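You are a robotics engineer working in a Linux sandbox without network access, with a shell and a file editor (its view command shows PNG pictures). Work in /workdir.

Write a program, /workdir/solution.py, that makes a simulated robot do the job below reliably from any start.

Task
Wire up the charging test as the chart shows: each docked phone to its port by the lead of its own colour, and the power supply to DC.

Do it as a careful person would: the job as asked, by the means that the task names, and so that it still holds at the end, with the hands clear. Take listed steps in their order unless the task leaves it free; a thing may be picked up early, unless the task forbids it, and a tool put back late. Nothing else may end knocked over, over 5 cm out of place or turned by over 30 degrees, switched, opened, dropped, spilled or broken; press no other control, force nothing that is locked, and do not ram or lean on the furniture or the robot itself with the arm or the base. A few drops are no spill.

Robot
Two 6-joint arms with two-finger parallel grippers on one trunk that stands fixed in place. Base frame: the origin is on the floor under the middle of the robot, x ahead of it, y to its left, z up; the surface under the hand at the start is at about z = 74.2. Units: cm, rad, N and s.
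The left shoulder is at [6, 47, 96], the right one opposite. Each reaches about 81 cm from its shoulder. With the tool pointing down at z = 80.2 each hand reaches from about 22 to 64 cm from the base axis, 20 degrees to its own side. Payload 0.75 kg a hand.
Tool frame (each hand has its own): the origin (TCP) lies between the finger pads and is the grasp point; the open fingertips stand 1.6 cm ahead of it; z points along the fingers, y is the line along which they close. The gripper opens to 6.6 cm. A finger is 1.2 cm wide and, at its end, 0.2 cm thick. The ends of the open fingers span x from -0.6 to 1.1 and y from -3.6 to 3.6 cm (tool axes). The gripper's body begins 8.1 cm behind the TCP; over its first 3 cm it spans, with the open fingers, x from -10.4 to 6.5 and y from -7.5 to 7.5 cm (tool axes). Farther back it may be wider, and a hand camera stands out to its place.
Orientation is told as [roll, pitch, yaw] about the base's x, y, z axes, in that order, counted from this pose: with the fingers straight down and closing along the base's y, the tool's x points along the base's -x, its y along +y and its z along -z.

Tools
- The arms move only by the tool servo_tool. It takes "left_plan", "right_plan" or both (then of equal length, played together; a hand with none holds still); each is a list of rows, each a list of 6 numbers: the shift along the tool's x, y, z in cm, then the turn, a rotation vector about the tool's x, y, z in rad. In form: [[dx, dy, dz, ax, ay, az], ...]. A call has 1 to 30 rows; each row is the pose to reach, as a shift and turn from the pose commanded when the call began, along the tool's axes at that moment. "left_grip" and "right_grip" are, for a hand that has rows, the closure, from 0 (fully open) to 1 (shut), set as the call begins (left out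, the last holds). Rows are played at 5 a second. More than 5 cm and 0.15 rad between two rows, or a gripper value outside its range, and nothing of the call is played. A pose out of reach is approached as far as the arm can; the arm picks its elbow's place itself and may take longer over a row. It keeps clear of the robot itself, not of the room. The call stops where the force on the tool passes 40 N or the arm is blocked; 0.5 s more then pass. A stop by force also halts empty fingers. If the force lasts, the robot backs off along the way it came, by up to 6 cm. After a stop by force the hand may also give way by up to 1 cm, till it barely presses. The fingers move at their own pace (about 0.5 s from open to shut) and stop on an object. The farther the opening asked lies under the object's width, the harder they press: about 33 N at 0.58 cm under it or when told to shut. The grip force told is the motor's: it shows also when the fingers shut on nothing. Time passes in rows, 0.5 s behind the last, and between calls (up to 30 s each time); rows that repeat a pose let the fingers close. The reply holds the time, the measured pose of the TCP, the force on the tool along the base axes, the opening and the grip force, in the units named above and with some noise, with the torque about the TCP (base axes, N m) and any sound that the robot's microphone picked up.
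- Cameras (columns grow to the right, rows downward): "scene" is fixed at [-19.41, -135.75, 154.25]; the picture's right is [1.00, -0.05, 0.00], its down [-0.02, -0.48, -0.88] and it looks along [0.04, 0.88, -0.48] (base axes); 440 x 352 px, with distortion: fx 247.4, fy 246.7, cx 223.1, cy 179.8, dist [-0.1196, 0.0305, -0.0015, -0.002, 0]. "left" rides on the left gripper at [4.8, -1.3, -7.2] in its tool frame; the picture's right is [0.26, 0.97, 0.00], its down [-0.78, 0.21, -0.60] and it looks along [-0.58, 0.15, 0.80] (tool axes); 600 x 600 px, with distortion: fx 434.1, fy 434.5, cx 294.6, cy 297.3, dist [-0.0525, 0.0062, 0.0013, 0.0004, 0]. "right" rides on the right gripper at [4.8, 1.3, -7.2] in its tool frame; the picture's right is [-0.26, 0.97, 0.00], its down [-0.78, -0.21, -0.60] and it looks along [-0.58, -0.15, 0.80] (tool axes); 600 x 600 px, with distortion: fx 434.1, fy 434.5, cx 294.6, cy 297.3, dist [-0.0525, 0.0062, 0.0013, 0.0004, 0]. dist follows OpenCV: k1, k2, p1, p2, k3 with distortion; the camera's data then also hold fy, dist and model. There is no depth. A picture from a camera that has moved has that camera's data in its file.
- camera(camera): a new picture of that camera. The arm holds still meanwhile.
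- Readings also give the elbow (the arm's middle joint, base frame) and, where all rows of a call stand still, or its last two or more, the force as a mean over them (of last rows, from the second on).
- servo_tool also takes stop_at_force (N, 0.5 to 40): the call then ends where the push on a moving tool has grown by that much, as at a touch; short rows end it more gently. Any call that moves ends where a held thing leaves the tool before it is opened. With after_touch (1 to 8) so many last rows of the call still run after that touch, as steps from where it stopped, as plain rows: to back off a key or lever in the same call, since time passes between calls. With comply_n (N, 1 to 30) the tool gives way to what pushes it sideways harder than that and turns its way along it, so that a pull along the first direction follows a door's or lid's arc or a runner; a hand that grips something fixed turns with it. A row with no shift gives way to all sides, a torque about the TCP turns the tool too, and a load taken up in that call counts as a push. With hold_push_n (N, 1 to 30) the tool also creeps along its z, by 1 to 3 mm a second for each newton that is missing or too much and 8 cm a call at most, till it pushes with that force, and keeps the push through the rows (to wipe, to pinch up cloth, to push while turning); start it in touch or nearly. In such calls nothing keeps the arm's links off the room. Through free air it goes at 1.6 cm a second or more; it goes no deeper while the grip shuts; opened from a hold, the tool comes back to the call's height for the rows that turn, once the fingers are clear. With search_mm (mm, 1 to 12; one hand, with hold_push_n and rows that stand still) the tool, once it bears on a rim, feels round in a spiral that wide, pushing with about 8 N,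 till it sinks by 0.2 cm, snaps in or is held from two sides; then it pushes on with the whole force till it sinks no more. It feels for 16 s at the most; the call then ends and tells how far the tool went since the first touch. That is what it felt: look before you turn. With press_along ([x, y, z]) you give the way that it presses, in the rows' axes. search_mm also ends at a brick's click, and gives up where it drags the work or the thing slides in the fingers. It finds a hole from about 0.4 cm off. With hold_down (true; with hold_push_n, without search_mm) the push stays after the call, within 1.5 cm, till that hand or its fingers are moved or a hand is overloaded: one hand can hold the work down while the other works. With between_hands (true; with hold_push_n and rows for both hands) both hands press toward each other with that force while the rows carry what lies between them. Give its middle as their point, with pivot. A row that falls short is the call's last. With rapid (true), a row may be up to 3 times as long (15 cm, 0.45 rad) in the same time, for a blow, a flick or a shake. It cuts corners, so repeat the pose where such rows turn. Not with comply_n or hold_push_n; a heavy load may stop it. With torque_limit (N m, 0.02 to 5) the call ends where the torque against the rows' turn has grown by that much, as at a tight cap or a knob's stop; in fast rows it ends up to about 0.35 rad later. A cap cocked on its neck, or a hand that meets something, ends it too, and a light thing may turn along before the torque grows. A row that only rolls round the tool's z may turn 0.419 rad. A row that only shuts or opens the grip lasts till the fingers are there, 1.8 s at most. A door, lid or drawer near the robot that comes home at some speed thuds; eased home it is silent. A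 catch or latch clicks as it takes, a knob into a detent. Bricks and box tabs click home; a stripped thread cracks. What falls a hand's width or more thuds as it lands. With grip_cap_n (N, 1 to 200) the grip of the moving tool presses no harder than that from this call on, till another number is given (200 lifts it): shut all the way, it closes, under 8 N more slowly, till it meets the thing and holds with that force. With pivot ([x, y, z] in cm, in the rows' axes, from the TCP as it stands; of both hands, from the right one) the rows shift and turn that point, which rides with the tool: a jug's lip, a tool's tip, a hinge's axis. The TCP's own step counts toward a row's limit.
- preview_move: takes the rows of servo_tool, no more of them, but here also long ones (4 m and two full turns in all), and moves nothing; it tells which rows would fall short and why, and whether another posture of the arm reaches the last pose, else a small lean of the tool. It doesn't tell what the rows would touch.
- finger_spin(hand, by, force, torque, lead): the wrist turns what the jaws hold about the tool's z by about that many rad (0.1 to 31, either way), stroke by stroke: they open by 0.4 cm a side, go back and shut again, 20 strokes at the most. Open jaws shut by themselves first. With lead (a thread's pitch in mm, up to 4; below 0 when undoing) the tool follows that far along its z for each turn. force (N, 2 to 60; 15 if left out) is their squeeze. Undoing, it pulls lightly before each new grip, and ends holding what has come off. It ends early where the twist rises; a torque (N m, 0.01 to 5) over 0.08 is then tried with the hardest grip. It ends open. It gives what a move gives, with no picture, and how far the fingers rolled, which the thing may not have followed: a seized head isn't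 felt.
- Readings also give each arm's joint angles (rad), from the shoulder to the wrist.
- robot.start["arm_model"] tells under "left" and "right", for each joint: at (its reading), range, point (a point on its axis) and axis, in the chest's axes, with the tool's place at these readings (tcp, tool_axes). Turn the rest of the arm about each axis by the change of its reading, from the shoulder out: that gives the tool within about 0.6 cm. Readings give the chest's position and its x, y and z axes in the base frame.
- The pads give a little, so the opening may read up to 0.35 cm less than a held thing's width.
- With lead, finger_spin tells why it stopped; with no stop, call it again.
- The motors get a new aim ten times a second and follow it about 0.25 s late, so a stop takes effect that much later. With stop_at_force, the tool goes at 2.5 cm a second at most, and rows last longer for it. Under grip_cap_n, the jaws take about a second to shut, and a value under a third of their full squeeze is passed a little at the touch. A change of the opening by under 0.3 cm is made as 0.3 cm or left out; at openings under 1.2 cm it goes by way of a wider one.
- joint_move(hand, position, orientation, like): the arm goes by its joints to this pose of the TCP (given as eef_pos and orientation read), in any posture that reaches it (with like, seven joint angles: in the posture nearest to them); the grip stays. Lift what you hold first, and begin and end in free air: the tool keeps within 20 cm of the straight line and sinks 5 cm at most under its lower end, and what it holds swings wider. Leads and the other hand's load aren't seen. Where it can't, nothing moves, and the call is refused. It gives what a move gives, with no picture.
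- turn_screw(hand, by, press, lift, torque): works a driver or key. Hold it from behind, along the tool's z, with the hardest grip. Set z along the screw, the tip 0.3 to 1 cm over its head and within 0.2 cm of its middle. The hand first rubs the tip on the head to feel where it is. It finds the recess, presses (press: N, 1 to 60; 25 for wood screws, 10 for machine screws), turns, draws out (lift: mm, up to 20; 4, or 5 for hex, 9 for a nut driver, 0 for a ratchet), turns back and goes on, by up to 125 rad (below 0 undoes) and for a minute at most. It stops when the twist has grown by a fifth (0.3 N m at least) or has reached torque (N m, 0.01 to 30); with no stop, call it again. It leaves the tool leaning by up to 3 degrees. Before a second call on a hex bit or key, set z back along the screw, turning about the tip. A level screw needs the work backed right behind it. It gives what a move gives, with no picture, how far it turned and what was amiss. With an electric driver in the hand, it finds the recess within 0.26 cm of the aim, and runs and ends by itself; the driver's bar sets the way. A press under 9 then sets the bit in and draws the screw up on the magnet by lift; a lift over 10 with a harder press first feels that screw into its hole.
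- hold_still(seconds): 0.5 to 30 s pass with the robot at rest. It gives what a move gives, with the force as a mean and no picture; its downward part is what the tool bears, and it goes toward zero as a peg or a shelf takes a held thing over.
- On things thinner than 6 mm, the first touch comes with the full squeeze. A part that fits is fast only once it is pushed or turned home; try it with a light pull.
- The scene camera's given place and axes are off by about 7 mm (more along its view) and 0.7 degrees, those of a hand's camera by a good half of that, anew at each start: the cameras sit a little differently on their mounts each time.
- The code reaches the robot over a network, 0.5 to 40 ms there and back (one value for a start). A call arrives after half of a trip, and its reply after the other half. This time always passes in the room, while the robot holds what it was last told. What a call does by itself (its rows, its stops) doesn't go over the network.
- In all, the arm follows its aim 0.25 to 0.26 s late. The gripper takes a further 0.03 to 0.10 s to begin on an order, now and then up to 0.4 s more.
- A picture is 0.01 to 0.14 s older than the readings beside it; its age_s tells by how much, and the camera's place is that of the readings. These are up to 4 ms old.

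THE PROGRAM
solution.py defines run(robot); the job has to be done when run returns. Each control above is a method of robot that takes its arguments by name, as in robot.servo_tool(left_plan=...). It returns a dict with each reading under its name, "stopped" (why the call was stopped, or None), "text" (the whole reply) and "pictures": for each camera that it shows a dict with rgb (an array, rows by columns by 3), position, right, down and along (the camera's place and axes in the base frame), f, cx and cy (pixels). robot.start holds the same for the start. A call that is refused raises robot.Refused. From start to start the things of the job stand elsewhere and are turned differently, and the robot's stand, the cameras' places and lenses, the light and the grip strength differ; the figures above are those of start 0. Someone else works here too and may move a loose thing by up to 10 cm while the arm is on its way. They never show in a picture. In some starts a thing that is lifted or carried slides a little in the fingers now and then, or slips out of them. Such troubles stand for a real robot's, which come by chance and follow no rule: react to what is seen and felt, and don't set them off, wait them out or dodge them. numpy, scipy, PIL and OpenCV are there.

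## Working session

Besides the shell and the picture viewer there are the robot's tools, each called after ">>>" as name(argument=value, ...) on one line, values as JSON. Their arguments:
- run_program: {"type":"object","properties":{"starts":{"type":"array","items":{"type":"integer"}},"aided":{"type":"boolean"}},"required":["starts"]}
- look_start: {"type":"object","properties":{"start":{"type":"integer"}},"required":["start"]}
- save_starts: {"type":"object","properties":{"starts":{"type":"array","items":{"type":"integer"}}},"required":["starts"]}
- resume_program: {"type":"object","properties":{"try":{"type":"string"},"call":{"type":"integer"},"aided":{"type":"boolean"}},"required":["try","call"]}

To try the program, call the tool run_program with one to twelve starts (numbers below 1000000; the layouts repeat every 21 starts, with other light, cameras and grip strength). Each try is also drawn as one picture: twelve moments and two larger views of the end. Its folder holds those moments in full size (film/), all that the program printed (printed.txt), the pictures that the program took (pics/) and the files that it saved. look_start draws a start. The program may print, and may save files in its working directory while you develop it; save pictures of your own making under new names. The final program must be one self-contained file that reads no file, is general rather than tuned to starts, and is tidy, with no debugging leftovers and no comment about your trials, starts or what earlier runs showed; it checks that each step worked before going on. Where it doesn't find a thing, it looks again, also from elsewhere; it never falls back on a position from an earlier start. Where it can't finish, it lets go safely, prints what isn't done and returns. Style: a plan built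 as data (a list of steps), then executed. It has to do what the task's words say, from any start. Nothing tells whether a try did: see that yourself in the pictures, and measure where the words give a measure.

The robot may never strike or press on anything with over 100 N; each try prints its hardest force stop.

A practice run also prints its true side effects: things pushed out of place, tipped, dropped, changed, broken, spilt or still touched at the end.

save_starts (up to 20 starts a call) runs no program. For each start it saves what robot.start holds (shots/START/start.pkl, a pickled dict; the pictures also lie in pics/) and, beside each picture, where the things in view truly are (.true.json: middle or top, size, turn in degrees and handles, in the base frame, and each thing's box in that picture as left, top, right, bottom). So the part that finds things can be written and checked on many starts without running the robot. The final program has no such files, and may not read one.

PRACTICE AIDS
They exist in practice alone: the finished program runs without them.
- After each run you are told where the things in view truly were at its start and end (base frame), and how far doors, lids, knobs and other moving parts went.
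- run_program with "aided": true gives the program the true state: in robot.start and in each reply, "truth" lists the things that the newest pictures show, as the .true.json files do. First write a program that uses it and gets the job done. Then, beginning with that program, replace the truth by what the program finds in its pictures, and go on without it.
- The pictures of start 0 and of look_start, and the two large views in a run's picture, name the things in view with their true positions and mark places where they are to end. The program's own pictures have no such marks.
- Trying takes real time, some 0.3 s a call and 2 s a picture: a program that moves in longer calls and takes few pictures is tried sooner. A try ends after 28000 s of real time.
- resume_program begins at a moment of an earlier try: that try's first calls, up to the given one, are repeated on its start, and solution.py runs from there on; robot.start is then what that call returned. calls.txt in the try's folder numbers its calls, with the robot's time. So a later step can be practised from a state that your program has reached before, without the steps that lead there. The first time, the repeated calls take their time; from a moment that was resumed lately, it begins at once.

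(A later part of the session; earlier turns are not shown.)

```bash
cd /workdir/dev; cat src/6_plugs.py src/7_chart.py
```

```text
# ---------------------------------------------------------------------- plugs

@dataclass(frozen=True)
class Kind:
    """A plug's body by its half sizes and corner radius, and its metal tip's length and half width."""
    half: tuple
    radius: float
    tip: float
    blade: float


KINDS = {"slim": Kind((1.295, 0.638, 0.388), 0.24, 0.6, 0.42),
         "wide": Kind((1.345, 0.836, 0.436), 0.24, 0.9, 0.6),
         "round": Kind((1.41, 0.56, 0.5), 0.2, 1.0, 0.27)}
SLEEVE = ((0.0, 0.345), (0.85, 0.25))
CERTAIN, SURE, FAINT = 1.1, 0.55, 0.3
NOSE_DOWN, ON_EDGE = (22 * DEG, 0), (0, 90 * DEG)
ROLLS = np.arange(-60, 91, 30) * DEG


def hull_samples(view, points, spacing):
    """Points along the outline of a convex cloud, their outward normals, and the outline."""
    pixels = np.float32(view.pixels(points))
    order = cv2.convexHull(pixels, returnPoints=False).ravel()
    order = np.r_[order, order[0]]
    run = np.r_[0, np.cumsum(np.linalg.norm(np.diff(pixels[order], axis=0), axis=1))]
    stops = np.linspace(0, run[-1], int(np.clip(run[-1] / spacing, 12, 120)), endpoint=False)
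    samples = np.transpose([np.interp(stops, run, points[order, axis]) for axis in range(3)])
    sides = np.diff(pixels[order], axis=0)[np.minimum(np.searchsorted(run, stops, "right"), len(run) - 1) - 1]
    return samples, unit(sides)[:, ::-1] * [1, -1], pixels[order]


def depth_inside(outline, pixels):
    return np.array([cv2.pointPolygonTest(outline, (float(u), float(v)), True) for u, v in pixels])


class Plug:
    """One sort of plug: its colour, its kind, and the silhouette of its body and sleeve."""

    def __init__(self, colour, name):
        self.colour, self.name = colour, name
        self.kind = kind = KINDS[name]
        self.key = colour if colour in HUES else "light"
        self.nose = frame((kind.half[0] + kind.tip) * X)
        round_off = unit(grid(*[[0, 0.2, 0.42, 0.68, 1]] * 3)[1:]) * kind.radius
        corner = np.unique(round_off.round(4), axis=0) + kind.half - kind.radius
        self.body = (grid(*[[1, -1]] * 3)[:, None] * corner).reshape(-1, 3)
        turns = np.arange(24) * np.pi / 12
        circle = np.c_[0 * turns, np.cos(turns), np.sin(turns)]
        self.sleeve = np.vstack([radius * circle - (kind.half[0] + back) * X for back, radius in SLEEVE])

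    def __str__(self):
        return f"{self.colour} {self.name} plug"

    def fills(self, opening):
        """Whether fingers that read this opening hold it by its narrow sides."""
        return -0.25 < opening - 2 * self.kind.half[1] < 0.03

    def between(self, opening):
        """Its shape between fingers that read this opening: one that is nearly square may be held either way."""
        turned = copy.copy(self)
        turned.body = self.body[:, [0, 2, 1]]
        return turned if opening + 0.02 < sum(self.kind.half[1:]) else self

    def template(self, view, pose):
        """Weights that reward the silhouette and punish its surroundings, centred on the plug."""
        scale = view.focal[0] / pose[2, 3]
        reach = int(3.2 * scale)
        middle = view.pixels(pose[:3, 3]) - reach

        def filled(points):
            image = np.zeros((2 * reach + 1,) * 2, np.uint8)
            corners = np.int32(16 * (view.pixels(apply(pose, points)) - middle))
            return cv2.fillConvexPoly(image, cv2.convexHull(corners), 1, shift=4)

        body, sleeve = filled(self.body[::5]), filled(self.sleeve)
        cable = filled(grid([-self.kind.half[0] - 0.6, -4], [-0.6, 0.6], [-0.2, 0.2]))
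        away = cv2.distanceTransform(1 - (body | sleeve), cv2.DIST_L2, 3)
        around = (away > 0) & (away < 0.45 * scale) & (cable == 0)
        inside = body + 2.0 * (sleeve > body)
        return np.float32(inside / inside.sum() - around / around.sum())

    def covers(self, view, pose, mask):
        """How well its silhouette at this pose in camera axes matches a mask."""
        template = self.template(view, pose)
        return (template * cv2.getRectSubPix(np.float32(mask), template.shape, view.pixels(pose[:3, 3]))).sum()

    def shine(self, view, pose):
        """How much lighter the metal tip is than the ground on its lighter side."""
        along = self.kind.half[0] + self.kind.tip * np.array([0.5, 0.65, 0.8])
        points = grid(np.array([-1, 0, 1]) * (self.kind.blade + 0.25), along, [0.1])[:, [1, 0, 2]]
        left, tip, right = sample(view.light, view.pixels(apply(pose, points))).reshape(3, 3).mean(1)
        return tip - max(left, right)

    def shows(self, view, pose):
        """The share of its body, at this pose in rig axes, that has its colour in the view."""
        points = apply(pose, grid(np.linspace(-1, 1, 9), np.linspace(-0.35, 0.35, 5), [0.1]))
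        return view.at(lead_mask(view, self.colour), points).mean()

    def outline(self, view, pose):
        body, body_normals, body_line = hull_samples(view, apply(pose, self.body), 3)
        sleeve, sleeve_normals, sleeve_line = hull_samples(view, apply(pose, self.sleeve), 3)
        across = np.abs(sleeve_normals @ unit(np.diff(view.pixels(apply(pose, [-X, X])), axis=0)[0])) < 0.4
        points, normals = np.vstack([body, sleeve]), np.vstack([body_normals, sleeve_normals])
        seen = np.r_[depth_inside(sleeve_line, view.pixels(body)) < -3,
                     across & (depth_inside(body_line, view.pixels(sleeve)) < -3)]
        pixels = view.pixels(points)
        seen &= ((pixels > 4) & (pixels < view.size - 5)).all(1) & (sample(view.clear, pixels) > 0.5)
        return points[seen], normals[seen] * (-1 if self.key in HUES else 1), np.full(seen.sum(), STEP)


def refine(view, shape, guess, cov, wide=False):
    """A plug's pose in camera axes, its covariance, and the share of its outline that was found."""
    found = fit(view, shape, guess, cov, search_edges(view, shape, guess, cov) if wide else None)
    return found.pose, np.linalg.inv(0.3 * found.info + np.linalg.inv(cov)), found.support


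@dataclass
class Sighting:
    """A plug seen on the mat or in a socket."""
    plug: Plug
    pose: np.ndarray
    score: float
    in_socket: bool = False

    @property
    def place(self):
        return self.pose[:3, 3]

    @property
    def level(self):
        """The pose of the plug laid flat where it is."""
        return lying(self.plug, self.place, heading(self.pose))

    @property
    def pitch(self):
        return -np.arcsin(self.pose[2, 0])

    @property
    def roll(self):
        """How far it is rolled from lying on either broad face."""
        return wrap(2 * np.arctan2(self.pose[2, 1], self.pose[2, 2])) / 2

    @property
    def stance(self):
        """The pose with any roll or slight pitch left out."""
        return frame(self.place, heading(self.pose) * Z) @ frame(turn=self.pitch * ramp(abs(self.pitch), 0.1, 0.2) * Y)

    def gone_from(self, view):
        """Whether the view plainly shows its place, and nothing of it there."""
        near = np.linalg.norm(view.camera[:3, 3] - self.place) < 40
        in_sight = near and view.at(view.clear, apply(self.pose, self.plug.body[::20])).min() > 0.5
        return in_sight and self.plug.shows(view, self.pose) < 0.1


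def find_again(view, seen, cov=None):
    """A plug in a close view, and its covariance in camera axes, given that of an earlier close view if any.

    A twisted lead may hold its plug at any roll.
    """
    plug, to_camera = seen.plug, inv(view.camera)
    masked, mask = view.without_foreign(plug.colour), lead_mask(view, plug.colour)
    upright, doubt = to_camera @ seen.stance, 0.4 if cov is None else 0.08
    usual = spread(upright, [doubt, doubt, 0.05, 0.04, 0.04, 0.06]) + (0 if cov is None else cov)
    fits = [refine(masked, plug, to_camera @ seen.pose, usual, wide=True)]
    if fits[0][2] < 0.68:
        loose, poses = usual + spread(upright, [0, 0, 0.15, 0.25, 0.2, 0.1]), [seen.pose]
        if cov is None and plug.colour in HUES:
            poses += [lying(plug, seen.place, heading(seen.pose), seen.pitch, roll) for roll in ROLLS]
        fits += [refine(masked, plug, to_camera @ pose, loose, wide=True) for pose in poses]
    pose, found_cov, support = max(fits, key=lambda found: found[2] + plug.covers(view, found[0], mask))
    if support > 0.45:
        return Sighting(plug, view.camera @ pose, support), found_cov
    if plug.shows(view, seen.pose) < 0.2:
        raise Trouble("it is not where it was seen")
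    return seen, usual


def find_in_seat(view, plug, seat):
    """A plug at or somewhat before its seat, found by the outline of its rear half."""
    view, home = view.without_foreign(plug.colour), inv(view.camera) @ seat
    front = view.pixels(apply(home, grid([-0.3, 3], [-1.5, 1.5], [-0.5, 0.5])))
    cv2.fillConvexPoly(view.clear, cv2.convexHull(np.int32(front)), 0)
    cov = spread(home, [0.12, 0.08, 0.04, 0.03, 0.04, 0.04])
    fits = [refine(view, plug, home @ frame(-gap * X), cov) for gap in np.arange(0, plug.kind.tip + 0.1, 0.2)]
    pose, _, support = max(fits, key=lambda found: found[2])
    if support < SURE:
        loose = spread(home @ plug.nose, [0.3, 0.1, 0.1, 0.1, 0.15, 0.15])
        pose, _, support = refine(view, plug, home @ frame(-0.5 * X), loose, wide=True)
    return Sighting(plug, view.camera @ pose, support, in_socket=True)


def lead_mask(view, colour, distance=None):
    """How surely each pixel belongs to a lead of this colour; black ones are told by their size, glints and all."""
    if colour in HUES:
        return view.colour(colour)
    light = cv2.GaussianBlur(view.light, (0, 0), 1)
    size = int(2.4 * view.focal[0] / (distance or view.camera[2, 3])) | 1
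    coloured = view.coloured()
    ground = cv2.morphologyEx(light - cv2.dilate(coloured, np.ones((3, 3))), cv2.MORPH_CLOSE, np.ones((size, size)))
    dark = ramp(ground - light, 0.3, 0.5)
    _, patches, stats, _ = cv2.connectedComponentsWithStats(np.uint8(dark < 0.2), connectivity=4)
    return np.maximum(dark, stats[patches, cv2.CC_STAT_AREA] < 0.5 * size ** 2) * (1 - coloured)


def on_plane(view, pixels, height):
    """Where the pixels' rays meet a level plane, and how deep in the picture that is."""
    rays = view.rays(pixels) @ view.camera[:3, :3].T
    depth = (height - view.camera[2, 3]) / np.minimum(rays[..., 2], -1e-3)
    return view.camera[:3, 3] + depth[..., None] * rays, depth


def lying(plug, place, yaw, pitch=0.0, roll=0.0):
    turn = Rotation.from_euler("xyz", [roll, pitch, yaw]).as_matrix()
    return frame((place[0], place[1], np.abs(turn[2]) @ plug.kind.half), turn)


def find_plugs(view, plugs, boxes, hints=()):
    """The plugs of one colour that lie on the mat in this view, clear of the boxes, best first."""
    colour = plugs[0].colour
    pixels = grid(np.arange(view.size[1]), np.arange(view.size[0]))[:, ::-1].reshape(*view.clear.shape, 2)
    places, depth = on_plane(view, pixels, 0.45)
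    scale = view.focal[0] / depth
    usable = (view.clear > 0) & (depth < 50) & (places[..., 0] < 4) & (np.abs(places[..., 1]) < 62)
    if not usable.any():
        return []
    mask = lead_mask(view, colour, np.percentile(depth[usable], 10)) * view.clear
    unsure = np.maximum(1 - view.clear, view.coloured())
    evidence = np.pad(np.maximum(mask, 0.4 * unsure), 300, constant_values=0.4).astype(np.float32)
    thick = cv2.distanceTransform(np.uint8(mask > 0.5), cv2.DIST_L2, 5) / scale
    peaks = np.argwhere((thick >= cv2.dilate(thick, np.ones((7, 7)))) & (thick > 0.32) & (thick < 1.3) & usable)
    seeds = places[tuple(peaks[np.argsort(-thick[tuple(peaks.T)])].T)]
    seeds = [hint for hint in hints if view.at(np.float32(usable), hint) > 0.5] + list(
        seeds[~behind(boxes, view.camera[:3, 3], seeds)])
    view, tried, found = view.without_foreign(colour), [], []
    for place in seeds:
        if len(tried) < 14 and all(np.linalg.norm(place - other) > 1.2 for other in tried):
            tried.append(place)
            flat = [match_plug(view, plug, place, evidence) for plug in plugs]
            top = max(sighting.score for sighting in flat)
            stances = (NOSE_DOWN, ON_EDGE) if colour in HUES and 0.15 < top < 0.8 else ()
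            odd = [match_plug(view, plug, place, evidence, *stance) for plug in plugs for stance in stances]
            found += flat + [sighting for sighting in odd if sighting.score > max(0.62, top + 0.1)]
    best = []
    for sighting in sorted(found, key=lambda sighting: -sighting.score):
        if sighting.score > FAINT and all(np.linalg.norm(sighting.place - other.place) > 2 for other in best):
            best.append(sighting)
    return best


def match_plug(view, plug, place, evidence, pitch=0.0, roll=0.0):
    """The best pose near a place for this plug, pitched and rolled about so: first by its area, then by its outline."""
    def trial(yaw):
        pose = inv(view.camera) @ lying(plug, place, yaw, pitch, roll)
        template, slide = plug.template(view, pose), int(1.2 * view.focal[0] / pose[2, 3])
        middle = np.round(view.pixels(pose[:3, 3])).astype(int)
        (left, top), (right, bottom) = (middle + 300 + sign * (len(template) // 2 + slide) for sign in (-1, 1))
        scores = cv2.matchTemplate(evidence[top:bottom + 1, left:right + 1], template, cv2.TM_CCORR)
        _, score, _, at = cv2.minMaxLoc(scores)
        return score, yaw, tuple(middle + at - slide)

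    coarse = max(trial(yaw) for yaw in np.arange(-180, 180, 20) * DEG)
    area, yaw, pixel = max(coarse, *(trial(coarse[1] + turn * DEG) for turn in (-7, 7)))
    height = lying(plug, place, 0, pitch, roll)[2, 3]
    pose = lying(plug, on_plane(view, np.array(pixel), height)[0], yaw, pitch, roll)
    if area < 0.3:
        return Sighting(plug, pose, 0.0)
    guess = inv(view.camera) @ pose
    upright = inv(view.camera) @ frame(pose[:3, 3], yaw * Z)
    cov = spread(upright, [0.2, 0.2, 0.08, 0.25 if roll else 0.05, 0.13 if pitch else 0.05, 0.1])
    seen, _, support = refine(view, plug, guess, cov)
    tip = 0.85 if pitch or roll else 0.75 + 0.25 * ramp(plug.shine(view, seen), 0.03, 0.15)
    return Sighting(plug, view.camera @ seen, area * min(support / 0.7, 1.05) * tip)


def trace_lead(view, sighting):
    """Poses along the lead behind a lying plug, in the plug's axes, and how surely it shows at each."""
    plug, turns = sighting.plug, np.linspace(-0.2, 0.2, 9)
    mask = lead_mask(view, plug.colour) * view.clear
    evidence = cv2.GaussianBlur(np.maximum(mask, 0.3 * view.foreign(plug.colour)), (0, 0), 2)
    yaws, scores = np.zeros((1, 1)), np.zeros(1)
    for _ in range(30):
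        turn = np.tile(turns, len(yaws))
        yaws = np.repeat(yaws, len(turns), axis=0)
        yaws = np.c_[yaws, yaws[:, -1] + turn]
        strides = -0.5 * np.dstack([np.cos(yaws), np.sin(yaws), 0 * yaws])[:, 1:]
        points = np.cumsum(strides, axis=1) - plug.kind.half[0] * X
        ground = apply(sighting.level, points) * [1, 1, 0.6]
        scores = np.repeat(scores, len(turns)) + view.at(evidence, ground[:, -1]) - 5 * turn ** 2
        keep = np.argsort(-scores)[:400]
        yaws, scores = yaws[keep], scores[keep]
    spots = [frame(point, yaw * Z) for point, yaw in zip(points[keep[0]], yaws[0, 1:])]
    return spots, view.at(mask, ground[keep[0]])


# ------------------------------------------------------------------ the chart

CHART_MIDDLE, CHART_UP = np.array([29, 0, 13.1]), np.array([np.sin(35 * DEG), 0, np.cos(35 * DEG)])
CHART_SCALE = 14
DIGITS = "1234"
GLYPHS = ("..###..  .#####.  .#####.  ...###.",
          ".####..  ##..###  ##...##  ..####.",
          "#.###..  #....##  .....##  ..####.",
          "..###..  .....##  ....##.  .##.##.",
          "..###..  ....##.  ..####.  .#..##.",
          "..###..  ...##..  ....###  ##..##.",
          "..###..  ..##...  .....##  #...##.",
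          "..###..  .##....  #....##  #######",
          "..###..  ###....  ###.###  ....##.",
          "#######  #######  .#####.  ....##.")


def blobs(mask):
    """Left, top, width and height, in cm, of each blob in a mask of the chart."""
    return cv2.connectedComponentsWithStats(np.uint8(mask))[2][1:, :4] / CHART_SCALE


def cut(image, left, top, width, height):
    size = round(width * CHART_SCALE), round(height * CHART_SCALE)
    middle = (left + width / 2) * CHART_SCALE - 0.5, (top + height / 2) * CHART_SCALE - 0.5
    return cv2.getRectSubPix(np.float32(image), size, middle)


def likeness(glyph):
    """How like each digit a glyph is."""
    coarse = cv2.resize(glyph, (7, 10), interpolation=cv2.INTER_AREA).ravel()
    digits = zip(*(row.split() for row in GLYPHS))
    return np.array([np.corrcoef(coarse, [mark == "#" for mark in "".join(rows)])[0, 1] for rows in digits])


def read_rows(view):
    """For each lead drawn on the chart, how like each digit the number beside it is."""
    down, across = np.arange(16, -14, -1 / CHART_SCALE), np.arange(28, -44, -1 / CHART_SCALE)
    points = (CHART_MIDDLE + grid(down, across) @ [CHART_UP, Y]).reshape(len(down), len(across), 3)
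    light, clear = view.at(view.light, points), view.at(view.clear, points)
    rows = {}
    for colour in HUES:
        for left, top, width, height in blobs(view.at(view.colour(colour), points) > 0.5):
            line = left + width + 0.5, top + height / 2 - 1.7, 12.5, 3.4
            if width < 4 or not 1 < height < 2.8 or cut(clear, *line).min() < 0.5:
                continue
            text = cut(light, *line)
            paper, black = np.percentile(text, [75, 3])
            ink = ramp(text, paper, black - 1e-3)
            letters = [blob for blob in blobs(ink > 0.5) if 1.3 < blob[3] < 2.7]
            if letters:
                left, top, width, height = max(letters, key=lambda blob: blob[0])
                if left > 7 and width < height:
                    rows[colour] = likeness(cut(ink, left + width / 2 - 0.34 * height, top, 0.68 * height, height))
    return rows


def pair_off(scores, names, least):
    """Gives each colour its own name by the scores, or None if one of them is in doubt."""
    if len(scores) == len(names):
        table = np.array(list(scores.values()))
        rows, columns = linear_sum_assignment(-table)
        if table[rows, columns].min() > least and (table.argmax(1) == columns).all():
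            return {colour: list(names)[column] for colour, column in zip(scores, columns)}
    return None


def dock_colours(view):
    """For each colour, how many points of each dock's phone show it."""
    points = np.array([grid([2, 5, 8], y + np.array([-2, 0, 2]), [3.8]) for y in DOCKS])
    return {colour: view.at(view.colour(colour) * view.clear, points).sum(1) for colour in HUES}
```

```bash
cd /workdir/dev; cat src/8_ways.py
```

```text
# --------------------------------------------------------- ways to take a plug

FINGER_END = 1.647
CORD = 0.25
MAT_FRONT, MAT_SIDE = -25, 39
SLACK_LEAD, TAUT_LEAD, LEAD = 20, 35, 42
BODY_TILTS, BODY_SPOTS = (30, 36, 22, 41, 17, 12, 46, 3), (0.6, 0.9, 0.2, -0.2)
LOW_TILTS, CORD_ROLLS = (10, 0, 20, 32), (0, 22, -22)
GRIPPER = np.vstack([grid(np.linspace(-10.4, 6.5, 9), np.linspace(-7.5, 7.5, 9), [-8.1]),
                     grid([4, 6.5], [-3, 0, 3], [-5.5])])


def hand_points(opening):
    """Points on the tapered fingers and on the gripper's body, in tool axes."""
    back, along, out, side = grid(np.arange(0, 7, 0.6), np.linspace(0, 1, 5), [0, 0.5, 1], [1, -1]).T
    fingers = np.c_[along - 0.15 + back * (0.56 * along - 0.35),
                    side * (opening / 2 + out * (0.2 + 0.41 * back)),
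                    FINGER_END - back]
    return np.vstack([fingers, GRIPPER])


def meets(points, boxes):
    points = np.reshape(points, (-1, 1, 3))
    return ((points > boxes[:, 0] - 0.2) & (points < boxes[:, 1] + 0.2)).all(2).any()


@dataclass
class Grasp:
    """How a hand takes a plug.

    The spot, in the plug's axes, is where the fingers' front corners come. They close on
    something of this half width, from this gap, and draw it back by drag before lifting.
    A plug that points away from the rig may be taken with the hand turned about.
    """
    arm: Arm
    plug: Plug
    tilt: float
    spot: np.ndarray
    half: float
    gap: float
    about: bool = False
    drag: float = 0.0

    @property
    def by_body(self):
        return self.half > CORD

    @property
    def opening(self):
        return 2 * (self.half + self.gap)

    @property
    def tool(self):
        """The tool's pose in the plug's axes."""
        height = FINGER_END * np.cos(self.tilt) + 0.95 * np.sin(self.tilt) - self.plug.kind.half[2]
        facing = frame(-X, np.pi * Z) if self.about else frame()
        return self.spot @ facing @ tool_pose((-1.6 * np.sin(self.tilt), 0, height), (0, -self.tilt, 0))

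    def likeness(self, other):
        same_spot = np.allclose(self.spot, other.spot, atol=0.2)
        return 1.2 * (self.by_body == other.by_body) + 0.3 * (self.arm is other.arm) + 0.5 * same_spot

    def pose_of(self, sighting):
        """The plug's pose that this grasp goes by."""
        return sighting.stance if self.by_body else sighting.level

    def suited_to(self, sighting, boxes):
        """The tool's pose that follows the plug's pitch and roll as far as it can, and the way to come from."""
        roll = sighting.roll if 0.15 < abs(sighting.roll) < 1.3 else 0.0
        rolls = np.linspace(np.clip(roll, -0.75, 0.75), 0, 9)
        flat = frame(sighting.place, heading(sighting.pose) * Z)
        poses = [pose @ frame(turn=roll * X) for roll in rolls for pose in (sighting.stance, flat)]
        pose = next((pose for pose in poses if self.strain(pose, boxes) < np.inf), flat)
        tool = pose @ frame(np.clip(2 * pose[2, 1], -1, 1) * (self.gap - 0.3) * Y) @ self.tool
        lowest = apply(tool, hand_points(self.opening))[:, 2].min()
        return shifted(tool, max(-lowest, 0) * Z), unit(np.cross(flat[:3, 0], pose[:3, 1]))

    def drawn(self, pose, part=1.0):
        """The plug's pose after this part of the drag."""
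        return shifted(pose, -part * self.drag * unit((pose @ self.spot)[:3, 0] * [1, 1, 0]))

    def strain(self, pose, boxes=RIG_BOXES):
        """How awkward it is to come down on the plug at this pose; endless if the hand would meet anything."""
        points = apply(pose @ self.tool, hand_points(self.opening))
        if points[-len(GRIPPER):, 2].min() < 0 or meets(points + np.arange(5)[:, None, None] * Z, boxes):
            return np.inf
        return self.arm.strain(pose @ self.tool)

    def plugging_strain(self, seat):
        return max(self.strain(shifted(seat, 0.15 * X)), self.arm.strain(shifted(seat, -3 * X) @ self.tool))


def body_holds(plug, gaps=(0.7, 0.35)):
    """Each (spot, half width, gap) for taking a plug by its body, with what speaks against it."""
    return [((frame(along * X), plug.kind.half[1], gap), abs(along - 0.6) + (0.7 - gap))
            for along in BODY_SPOTS for gap in gaps]


def clutter_in(view):
    """How surely each pixel shows a lead; what the fingers hide counts a little."""
    black = cv2.morphologyEx(lead_mask(view, "black"), cv2.MORPH_OPEN, np.ones((3, 3)))
    return np.where(view.clear > 0, np.maximum(view.coloured(), black), np.float32(0.07))


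class Surroundings:
    """What lies on and around a plug, as a view from above shows it."""

    def __init__(self, view, sighting):
        self.view, self.plug, self.pose = view, sighting.plug, sighting.level
        self.lead, self.lead_shows = trace_lead(view, sighting)
        to_camera = inv(view.camera) @ sighting.pose

        def filled(*clouds):
            image = np.zeros(view.clear.shape, np.uint8)
            for cloud in clouds:
                corners = np.int32(np.round(view.pixels(apply(to_camera, cloud))))
                cv2.fillConvexPoly(image, cv2.convexHull(corners), 1)
            return image > 0

        cord = [apply(spot, grid([-0.4, 0.4], [-0.35, 0.35], [-0.35, 0])) for spot in self.lead]
        tip = apply(self.plug.nose, grid([-1, 0.3], np.array([-1, 1]) * (self.plug.kind.blade + 0.2), [-0.4, 0.2]))
        own = filled(self.plug.body * 1.15, self.plug.sleeve * [1, 1.3, 1.3], tip, *cord)
        foreign = cv2.erode(view.foreign(self.plug.colour), np.ones((2, 2)))
        self.clutter = np.where(own, foreign, clutter_in(view))
        alike = lead_mask(view, self.plug.colour) * view.clear > 0.5
        touching = np.uint8(alike & ~own & filled(self.plug.body * [1.9, 1.8, 1.5]))
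        touching = cv2.findNonZero(cv2.erode(touching, np.ones((4, 4))))
        if touching is not None:
            cv2.fillConvexPoly(self.clutter, cv2.convexHull(touching), 1)

    def clutter_at(self, points):
        return self.view.at(self.clutter, apply(self.pose, points))

    @property
    def crowded(self):
        return self.clutter_at(grid(np.arange(-5, 3, 0.2), np.arange(-3.6, 3.7, 0.2), [0])).round().mean() > 0.015

    def plumb(self, others):
        """Marks as cluttered the mat under any coloured lead that, as these other views agree, hangs in the air."""
        view, seen = self.view, self.clutter.copy()
        for colour in HUES:
            pixels = np.argwhere(view.colour(colour) * seen > 0.5)[:, ::-1]
            points = np.array([on_plane(view, pixels, height)[0] for height in np.arange(0.8, 9, 0.2)])
            masks = [np.where(other.clear > 0, other.colour(colour), np.float32(0.4)) for other in others]
            agreed = np.mean([other.at(mask, points) for other, mask in zip(others, masks)], axis=0) > 0.6
            feet = view.pixels(apply(inv(view.camera), points[agreed] * [1, 1, 0] + self.pose[2, 3] * Z))
            self.clutter[tuple(np.clip(np.round(feet).astype(int), 0, view.size - 1).T[::-1])] = 1

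    def hindrance(self, spot, half, gap):
        """How much lies where the fingers would come down, and how much would be caught between them."""
        lengthwise, crosswise = np.linspace(-1.8, 0.2, 11), np.linspace(-1, 1, 17)
        weights = np.where(lengthwise > -1.1, 1, 0.3)

        def blocked(reach):
            points = apply(spot, grid(lengthwise, reach * crosswise, [0]))
            widths = 2 * reach * self.clutter_at(points).reshape(len(lengthwise), -1).mean(1)
            return weights * ramp(widths, 0.06, 0.4)

        wide, narrow = blocked(half + gap + 0.2), blocked(half)
        return 4 * wide.max() + 4 * wide.mean() + 4 * narrow.mean()

    def drag(self, spot, boxes):
        """How far the plug must be drawn back to come out from under what is over it, ahead of this spot."""
        nose = self.plug.nose[0, 3]
        line = [(x, 0, 0) for x in np.arange(-1.4, nose, 0.2)] + [pose[:3, 3] for pose in self.lead]
        line = np.array([point for point in line if point[0] > spot[0, 3] - 0.5])
        points = line[:, None] + np.linspace(-1, 1, 9)[:, None] * (self.plug.kind.half[1] + 0.2) * Y
        if self.clutter_at(points).mean(1).max() < 0.2 and not meets(apply(self.pose, points) + 2.7 * Z, boxes):
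            return 0.0
        ahead, *_, x = (self.pose @ spot)[0]
        return min(nose - spot[0, 3] + 2.5, max(x - MAT_FRONT if ahead > 0 else -7 - x, 2))

    def holds(self):
        """Each (spot, half width, gap) at which the plug can be taken, with what speaks against it."""
        holds = body_holds(self.plug)
        for index, roll in itertools.product(range(1, len(self.lead) - 2), CORD_ROLLS):
            cost = 1 + 0.1 * index + 0.08 * abs(roll) + 4 * (1 - self.lead_shows[index:index + 3].mean())
            holds.append(((self.lead[index] @ frame(turn=roll * DEG * X), CORD, 0.45), cost))
        return [(hold, cost + self.hindrance(*hold)) for hold, cost in holds]


def plugging_grasps(arms, plug, seat):
    """For each arm and tilt that allow it, the best grasp for putting the plug into its seat, and its cost."""
    found = []
    for arm, (rank, tilt) in itertools.product(arms, enumerate(BODY_TILTS)):
        grasps = [(Grasp(arm, plug, tilt * DEG, *hold), cost) for hold, cost in body_holds(plug, [0.7])]
        costs = [cost + 0.3 * rank + grasp.plugging_strain(seat) for grasp, cost in grasps]
        if min(costs) < np.inf:
            found.append((grasps[np.argmin(costs)][0], min(costs)))
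    return found


def choose_grasp(arms, sighting, seat, boxes, around=None, failed=(), detour=2.0):
    """The best grasp of a lying plug, and whether it also serves to plug it in; None if there is none."""
    plug = sighting.plug
    holds = around.holds() if around else body_holds(plug)
    takers = plugging_grasps(arms, plug, seat)
    able = [grasp.arm for grasp, _ in takers]
    detour += min((cost for _, cost in takers), default=0)
    options = []
    for (hold, cost), arm, about in itertools.product(holds, arms, {False, sighting.level[0, 0] < -0.2}):
        for rank, tilt in enumerate(BODY_TILTS if hold[1] > CORD and not about else LOW_TILTS):
            grasp = Grasp(arm, plug, tilt * DEG, *hold, about)
            own = cost + 0.3 * about + sum(grasp.likeness(old) for old in failed)
            handing_on = 0 if arm in able else 1.2 if grasp.by_body else 2.0
            options.append((own + 0.12 * rank + detour + handing_on, grasp, False))
            if grasp.by_body and arm in able and not about:
                options.append((own + 0.3 * rank, grasp, True))
    best, chosen = np.inf, None
    for cost, grasp, direct in sorted(options, key=lambda option: option[0]):
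        pose = grasp.pose_of(sighting)
        if cost - 0.3 < best and grasp.arm.serves(pose @ grasp.tool):
            grasp.drag = around.drag(grasp.spot, boxes) if around else 0.0
            parts = (0, 0.5, 1) if grasp.drag else (0,)
            cost += max(grasp.strain(grasp.drawn(pose, part), boxes) for part in parts)
            cost += grasp.plugging_strain(seat) if direct else 0
            if cost < best:
                best, chosen = cost, (grasp, direct)
    return chosen


def level_poses(places, yaws):
    poses = np.tile(np.eye(4), (len(places), 1, 1))
    poses[:, :3, :3], poses[:, :3, 3] = Rotation.from_rotvec(yaws[:, None] * Z).as_matrix(), places
    return poses


def prospects(arms, plug, seat, start):
    """Places on the mat, how the plug would head if brought to each, and how ill that suits plugging it in.

    Let go, a plug swings into line with its stiff lead.
    """
    places = grid(np.arange(-21, -8), np.arange(1 - MAT_SIDE, MAT_SIDE), [plug.kind.half[2]])
    away = places - np.minimum(apply(start, -15 * X), (-11, np.inf, np.inf))
    swung = np.arctan2(away[:, 1], away[:, 0])
    takers = plugging_grasps(arms, plug, seat)
    if not takers:
        raise Hopeless("neither hand reaches the socket")
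    ways = np.array([level_poses(places, swung + turn * DEG) for turn in (-20, -7, 7, 20)])
    strains = [taker.arm.strain(ways @ taker.tool, 2.5) + 0.5 * cost for taker, cost in takers]
    unfit = 1.2 * np.min(strains, axis=0).mean(0) + 0.5 * np.maximum(np.abs(swung) - 1, 0)
    return places, swung, unfit + 0.15 * np.maximum(13 - np.linalg.norm(away, axis=1), 0)


def handover(arms, sighting, seat):
    """Where a plug will have to be set down on the way to its seat; None if one hand can do it all."""
    takers = plugging_grasps(arms, sighting.plug, seat)
    costs = np.array([(cost, taker.arm.strain(sighting.level @ taker.tool)) for taker, cost in takers])
    if not takers or costs.sum(1).min() < costs[:, 0].min() + 1.5:
        return None
    places, _, unfit = prospects(arms, sighting.plug, seat, sighting.level)
    return places[np.argmin(unfit + 0.04 * np.linalg.norm(places - sighting.place, axis=1))]


def resting_places(arms, grasp, seat, start, tethers, shunned, leftmost):
    """The poses on the mat to which this grasp may best bring the plug, and what speaks against each.

    It is to end away from the shunned places, and no farther left than leftmost.
    A tether is where the lead's other end is fast. Far from it, a looped lead twists the plug onto its edge.
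    """
    places, swung, unfit = prospects(arms, grasp.plug, seat, start)
    poses = level_poses(places, np.clip(swung, -75 * DEG, 75 * DEG))
    far = np.linalg.norm(places - start[:3, 3], axis=1)
    costs = unfit + 0.04 * far if grasp.by_body else 0.1 * unfit + 0.2 * far
    costs += 0.3 * grasp.arm.strain(poses @ grasp.tool)
    costs += sum(np.maximum(6 - np.linalg.norm(places - place, axis=1), 0) for place in shunned)
    costs += 0.2 * np.maximum(np.abs(places[:, 1]) + 9 - MAT_SIDE, 0) + np.maximum(places[:, 1] - leftmost, 0)
    for tether in tethers:
        spans = np.linalg.norm(places - tether, axis=1)
        costs += 0.12 * np.maximum(spans - SLACK_LEAD, 0) + 2 * np.maximum(spans - TAUT_LEAD, 0)
    best = np.argsort(costs)[:130]
    return poses[best], costs[best]
```

```bash
cd /workdir/dev; sed -n 1,340p src/9_job.py
```

```text
# ------------------------------------------------------------ knowing the bench

PLUGS = {colour: [Plug(colour, "slim"), Plug(colour, "wide")] for colour in HUES}
PLUGS["black"] = [Plug("black", "round")]
SURVEY = [((-22, 28, 23), 0, -15), ((-21, 8, 24), 0, 0), ((-16, 6, 11), 25, 20), ((-14, 26, 11), 25, -35)]
SWEEP = grid([-20, -8], [-40, -24, -8, 8, 24, 40], [0])
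SLANTS = [(0, 28), (28, 0)]
CHART_SPOTS = CHART_MIDDLE + grid([6], [-10, -20, 0, -28, 8]) @ [CHART_UP, Y]


class Bench:
    """Looks at the bench, and remembers which plugs are home and where the others were last seen."""

    def __init__(self, robot):
        self.robot = robot
        self.arms = [Arm(robot, name) for name in HANDS]
        self.calibration = Calibration(self.arms)
        self.sightings, self.home, self.ajar, self.latched = [], [], {}, {}
        self.phones = {colour: np.zeros(len(DOCKS)) for colour in HUES}
        self.rows = {}

    @property
    def boxes(self):
        """What the fingers must keep off: the rig, and the plugs in it with the stiff ends of their leads."""
        plugs = [[apply(link.socket, [(-5, -1, -0.6), (0, 1, 0.6)])] for link in self.home + list(self.ajar)]
        return np.vstack([RIG_BOXES] + plugs)

    @property
    def pops(self):
        """How often a plug has been heard to come out of a socket."""
        return sum(arm.pops for arm in self.arms)

    def use(self, arm):
        """Gets the other arm out of this one's way."""
        for other in self.arms:
            if other is not arm:
                other.park()
        return arm

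    def nearest_arm(self, point):
        return max(self.arms, key=lambda arm: arm.slack(tool_pose(point, (0, 0, 0))))

    def look(self, arm):
        view = arm.view()
        self.calibration.see_rig(arm, view)
        return view

    def look_at(self, arm, point, distance, tilt=0, lean=0):
        """A view of a point from above, or as much more from the front as the arm's reach needs."""
        poses = [arm.vantage(point, distance, (tilt + more) * DEG, lean * DEG) for more in (0, 8, 16, 24)]
        self.use(arm).travel(next((pose for pose in poses if arm.slack(pose) > 0), poses[-1]), opening=OPEN_WIDTH)
        if not arm.near(arm.aim):
            arm.reset()
        return self.look(arm)

    def take_in(self, arm, view):
        """Learns all that a view with an open hand shows. Tells whether it shows the rig."""
        self.calibration.see_fingers(arm, view)
        if not self.calibration.see_rig(arm, view):
            return False
        for colour, counts in dock_colours(view).items():
            self.phones[colour] += counts
        self.note_rows(view)
        if view.camera[2, 3] > 22:
            for colour in PLUGS:
                self.note(view, colour)
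        return True

    def survey(self):
        """Calibrates each arm on the rig, noting all else on the way. Returns each phone's dock."""
        found = {arm: int(self.take_in(arm, arm.view(self.robot.start["pictures"][arm.name]))) for arm in self.arms}
        for aside in (0, 8, -8):
            for arm in [arm for arm in self.arms if aside == 0 or found[arm] < 3]:
                for place, tilt, yaw in SURVEY:
                    place = np.add(place, aside * Y) * [1, arm.side, 1]
                    place[2] = place[2] if found[arm] > 1 else max(place[2], 22)
                    self.use(arm).travel(tool_pose(place, (0, -tilt * DEG, arm.side * yaw * DEG)))
                    found[arm] += self.take_in(arm, arm.view())
        phones = pair_off(self.phones, DOCKS, 6)
        if min(found.values()) < 3 or phones is None:
            raise Trouble("the cameras do not make out the charger and the docked phones")
        return phones

    def note_rows(self, view):
        for colour, likenesses in read_rows(view).items():
            if likenesses.max() > self.rows.get(colour, np.zeros(1)).max():
                self.rows[colour] = likenesses

    def read_chart(self):
        """The port that the chart gives for each colour."""
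        views = [(arm, spot, 50) for spot in CHART_SPOTS for arm in self.arms]
        views.sort(key=lambda view: -min(view[0].slack(view[0].vantage(*view[1:], 45 * DEG)), 2))
        while not pair_off(self.rows, DIGITS, 0.6):
            if not views:
                raise Trouble("the chart cannot be read")
            self.note_rows(self.look_at(*views.pop(0), 45))
        return pair_off(self.rows, DIGITS, 0.6)

    def loose(self, plug):
        """How many plugs of this sort are not in a socket."""
        return (2 if plug.colour == "black" else 1) - sum(link.plug is plug for link in self.home)

    def note(self, view, colour, expected=None):
        """Remembers and returns the loose plugs of a colour in the view.

        An expected one may be half hidden, and a wide one that has rolled onto its edge looks like a slim one.
        """
        plugs = [plug for plug in PLUGS[colour] if self.loose(plug)]
        if not plugs:
            return []
        known = [old for old in self.sightings if old.plug.colour == colour]
        fresh = []
        for new in find_plugs(view, plugs, self.boxes, [old.place for old in known if old.score >= SURE]):
            on_mat = abs(new.place[1]) < MAT_SIDE and MAT_FRONT - 3 < new.place[0] < -0.8
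            in_place = expected and np.linalg.norm(new.place - expected.place) < 2.5
            if in_place and (new.score < 0.7 or expected.score == CERTAIN and new.plug is not expected.plug):
                turned = abs(wrap(heading(new.pose) - heading(expected.pose))) > 2
                fresh.append(Sighting(expected.plug, expected.pose if turned else new.pose, max(new.score, SURE)))
            elif on_mat or new.score > 0.7:
                fresh.append(new)
        self.forget(expected, *(old for old in known if old.gone_from(view)))
        for new in reversed(fresh):
            only = new.score > 0.8 and self.loose(new.plug) == 1
            same = [old for old in self.sightings if old.plug.colour == colour
                    and (np.linalg.norm(new.place - old.place) < 2 or only and old.plug is new.plug)]
            if new.score >= SURE or all(old.score < SURE for old in same):
                self.forget(*same)
                self.sightings.append(new)
        return fresh

    def forget(self, *sightings):
        self.sightings = [kept for kept in self.sightings if all(kept is not other for other in sightings)]

    def known(self, plug, least=SURE):
        """The likeliest sightings of the loose plugs of this sort."""
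        sightings = [seen for seen in self.sightings if seen.plug is plug and seen.score >= least]
        return sorted(sightings, key=lambda seen: -seen.score)[:self.loose(plug)]

    def recall(self, link, least=SURE):
        """The likeliest sighting of the link's plug; of a lead's two like ends, the one to the link's side."""
        return max(self.known(link.plug, least), key=lambda seen: link.side * seen.place[1], default=None)

    def sweep(self, colour, near):
        """Looks over the mat for plugs of a colour, one view at a time, outward from this point."""
        for point in sorted(SWEEP, key=lambda point: np.linalg.norm(point - near)):
            yield self.note(self.look_at(self.nearest_arm(point), point, 28), colour)

    def locate(self, link):
        """A fresh sighting of the link's plug from above, with its view."""
        plug, known = link.plug, self.recall(link)
        sweep = self.sweep(plug.colour, known.place if known else link.socket[:3, 3])
        for _ in range(len(SWEEP) + 8):
            if len(self.known(plug)) < self.loose(plug) and next(sweep, None) is not None:
                continue
            known = self.recall(link, FAINT)
            if known is None:
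                break
            count = len(self.known(plug, FAINT))
            choice = choose_grasp(self.arms, known, link.seat, self.boxes)
            view = self.look_at(choice[0].arm if choice else self.nearest_arm(known.place), known.place, 22)
            fresh = self.note(view, plug.colour, known)
            for colour in PLUGS.keys() - {plug.colour}:
                self.note(view, colour)
            known = self.recall(link, FAINT)
            if any(known is sighting for sighting in fresh) and len(self.known(plug, FAINT)) >= count:
                return known, view
        raise Hopeless("it is nowhere to be seen")

    def surroundings(self, sighting, view):
        """What lies around a plug. Where a lead that is plugged in comes near it, more views tell where that hangs."""
        around = Surroundings(view, sighting)
        if self.home and around.crowded:
            arm = next(arm for arm in self.arms if not arm.parked)
            around.plumb([self.look_at(arm, sighting.place - 2 * X, 24, *slant) for slant in SLANTS])
        return around

    def clear_place(self, grasp, link, sighting, view=None, leftmost=MAT_SIDE):
        """A clear place on the mat to which this grasp can bring a plug, and from which it can be plugged in."""
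        tethers = [other.socket[:3, 3] for other in self.home if other.plug.colour == link.plug.colour]
        start = grasp.drawn(sighting.level)
        places, costs = resting_places(self.arms, grasp, link.seat, start, tethers, link.on_edge_at, leftmost)
        view = view or self.look_at(grasp.arm, np.median(places[:, :3, 3], axis=0) + 2 * X, 27)
        room = grid(np.arange(-3.5, 3.1, 0.25), np.arange(-2.6, 2.7, 0.2), [-0.2])
        weights = np.exp(-0.5 * ((room[:, 0] / 2) ** 2 + (room[:, 1] / 1.8) ** 2))
        points = np.array([apply(pose, room) for pose in places])
        blocked = np.maximum(view.at(clutter_in(view), points), 0.2 * (1 - view.at(view.clear, points)))
        for index in np.argsort(costs + 40 * blocked @ weights / weights.sum()):
            if grasp.strain(places[index], self.boxes) < np.inf:
                return places[index]
        raise Trouble("there is no place to set it down")

    def inspect(self, link, arm=None):
        """Looks whether the link's plug is home, stands out of its socket, or is not there. Returns the view.

        One that cannot be made out counts as home if it snapped in and nothing has popped out since.
        """
        self.ajar.pop(link, None)
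        self.home = [other for other in self.home if other is not link]
        point = link.seat[:3, 3] - X
        for aside in (0, 4, -4):
            view = self.look_at(arm if arm and not aside else self.nearest_arm(point), point + aside * Y, 18)
            seen = find_in_seat(view, link.plug, link.seat)
            if link.done_by(seen):
                self.ajar.pop(link, None)
                self.home.append(link)
                return view
            if link.begun_by(seen):
                self.ajar[link] = seen
        if link not in self.ajar and self.latched.get(link) == self.pops:
            self.home.append(link)
        return view

    def look_over(self, links):
        """Inspects all these links from left to right, with one view for neighbours where it serves."""
        view = None
        for link in sorted(links, key=lambda link: -link.socket[1, 3]):
            if view is None or link not in self.home or not link.done_by(find_in_seat(view, link.plug, link.seat)):
                view = self.inspect(link)


# --------------------------------------------------------------- handling plugs

PUSHES = (4, 8, 12, 15, 17, 19, 21, 23, 25, 27, 30)
PLAIN = 0.6  # the share of a held plug's outline that shows when nothing hides it


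class Hold:
    """A plug in a hand, with its pose in the tool's axes; lean makes up for the way the arm yields at a touch."""

    def __init__(self, bench, grasp, pose):
        self.bench, self.arm, self.plug = bench, grasp.arm, grasp.plug.between(grasp.arm.width)
        along = unit(pose[:3, 0] * [1, 0, 1])
        across = Y * np.sign(pose[1, 1])
        self.held = frame(pose[:3, 3] * [1, 0, 1], np.c_[along, across, np.cross(along, across)])
        self.cov = spread(inv(self.arm.mount) @ self.held, [0.1, 0.04, 0.08, 0.03, 0.05, 0.02])
        self.lean = np.array([0.06 * self.arm.side, 0.02])
        self.support, self.misses = 0.45, 0

    def check(self):
        if not self.plug.fills(self.arm.width):
            raise Trouble("it is no longer squarely in the fingers")

    def measure(self, doubt):
        """Finds the plug anew in a picture that shows it plainly; doubt is how far it may have slid."""
        self.check()
        arm, view = self.arm, self.bench.look(self.arm)
        sides = (int(np.sign(arm.mount[1, 3])),) if self.plug.colour in HUES else (1, -1)
        mask_fingers(view, inv(arm.mount), arm.width, 2, sides)
        guess = inv(arm.mount) @ self.held
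        slide = np.array([1, 0.2, 1, 0.2, 1, 0.2])
        pose, cov, support = refine(view, self.plug, guess, self.cov + spread(guess, slide * doubt))
        if support < PLAIN:
            wider = refine(view, self.plug, guess, self.cov + spread(guess, [0.3, 0.04, 0.2, 0.04, 0.2, 0.04]), True)
            if wider[2] > max(PLAIN, support + 0.08):
                pose, cov, support = wider
        if support > min(PLAIN, self.support):
            self.held, self.cov, self.support = arm.mount @ pose, cov, support
        self.misses = 0 if support > 0.45 else self.misses + 1
        if self.misses == 3:
            raise Trouble("it does not lie in the fingers as it should")

    def tool_for(self, socket, offset):
        """The tool's pose that puts the plug's tip this far from the socket, square to it."""
        return socket @ frame(offset) @ inv(self.held @ self.plug.nose)

    def tip(self, socket):
        return (inv(socket) @ self.arm.pose @ self.held @ self.plug.nose)[:3, 3]

    def check_way(self, socket):
        seated = self.tool_for(socket, self.plug.kind.tip * X)
        blocked = meets(apply(seated, hand_points(self.arm.width)) - 0.3 * X, RIG_BOXES)
        if blocked or self.arm.slack(seated) < 0.1 or tool_angles(seated)[1] < -54 * DEG:
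            raise Trouble("it has slid too far in the fingers")

    def approach(self, socket):
        """Brings the tip to the socket's mouth in a steady forward run. Tells whether it is centred there."""
        arm = self.arm
        arm.move(self.tool_for(socket, (-5, 0, 0.8)), self.tool_for(socket, (-3, 0, 0)), pace=1.2, rest=0)
        arm.nudge(np.r_[1.3, -self.tip(socket)[1:]])
        self.measure(0.06)
        self.check_way(socket)
        tip = self.tip(socket)
        for _ in range(16):
            arm.nudge(np.r_[0.22, np.clip(0.5 * (self.lean - tip[1:]), -0.12, 0.12)])
            before, tip = tip, self.tip(socket)
            if tip[0] > -0.05 or -0.2 < tip[0] < before[0] + 0.08:
                break
        self.check()
        self.lean -= 0.5 * np.clip(tip[1:], -0.15, 0.15)
        return tip[0] > -0.3 and np.abs(tip[1:]).max() < 0.15

    def push(self, socket):
        """Pushes straight in, harder and harder, until the plug snaps home or strays; then eases off."""
        arm, start = self.arm, self.arm.pose
        lag, first = arm.aim - arm.joints, self.tip(socket)[0]
        depth, level, stops = first, 0, 0
        while level < len(PUSHES) and stops < 3 and not arm.snapped:
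            follow = arm.joints_for(shifted(start, max(depth - first, 0) * X), arm.joints) + lag
            point = apply(socket, self.tip(socket))
            stops += not arm.press(follow, PUSHES[level], point, 1 if level < 3 else 4, MOST_LAG - 0.7 * stops)
            tip = self.tip(socket)
            on_rim = PUSHES[level] > 16 and tip[0] < first + 0.29
            if on_rim or np.abs(tip[1:]).max() > 0.3 or tip[0] > self.plug.kind.tip + 0.5:
                break
            if level < 3 or tip[0] < depth + 0.06:
                level += 1
            depth = max(depth, tip[0])
        arm.glide(arm.joints + (0 if arm.snapped else lag), rest=2)

    def withdraw(self, socket):
        """Draws the tip back out of the socket. Tells whether it came."""
        for _ in range(4):
            self.arm.nudge(-1.5 * X)
            if self.tip(socket)[0] < -0.8:
                return True
        self.arm.glide(self.arm.joints)
        return self.tip(socket)[0] < 0.2

    def plug_in(self, link, sighting):
        """Returns once the link's socket has taken the plug. One that had to be pulled out may have slid far."""
        arm, socket = self.arm, link.socket
        self.measure(0.3 if sighting.in_socket else 0.03)
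        self.check_way(socket)
        height = 3 if self.plug.colour in HUES else 1.5  # the charger's top edge could pass for a black plug's
        arm.travel(self.tool_for(socket, (-5.5, 0, height)), 8, pace=2.5)
        arm.snapped = False
        for _ in range(5):
            self.measure(0.04)
            if self.approach(socket):
                self.push(socket)
            if arm.snapped or not self.withdraw(socket):
                self.bench.latched[link] = self.bench.pops if arm.snapped else None
                return
            arm.move(self.tool_for(socket, (-5.5, 0, 1.5)), pace=1)
        raise Trouble("it does not go in")


def let_go(arm):
    arm.grip(arm.width + 0.8)
    back = -arm.pose[:3, 2] * [1, 1, 0]
```

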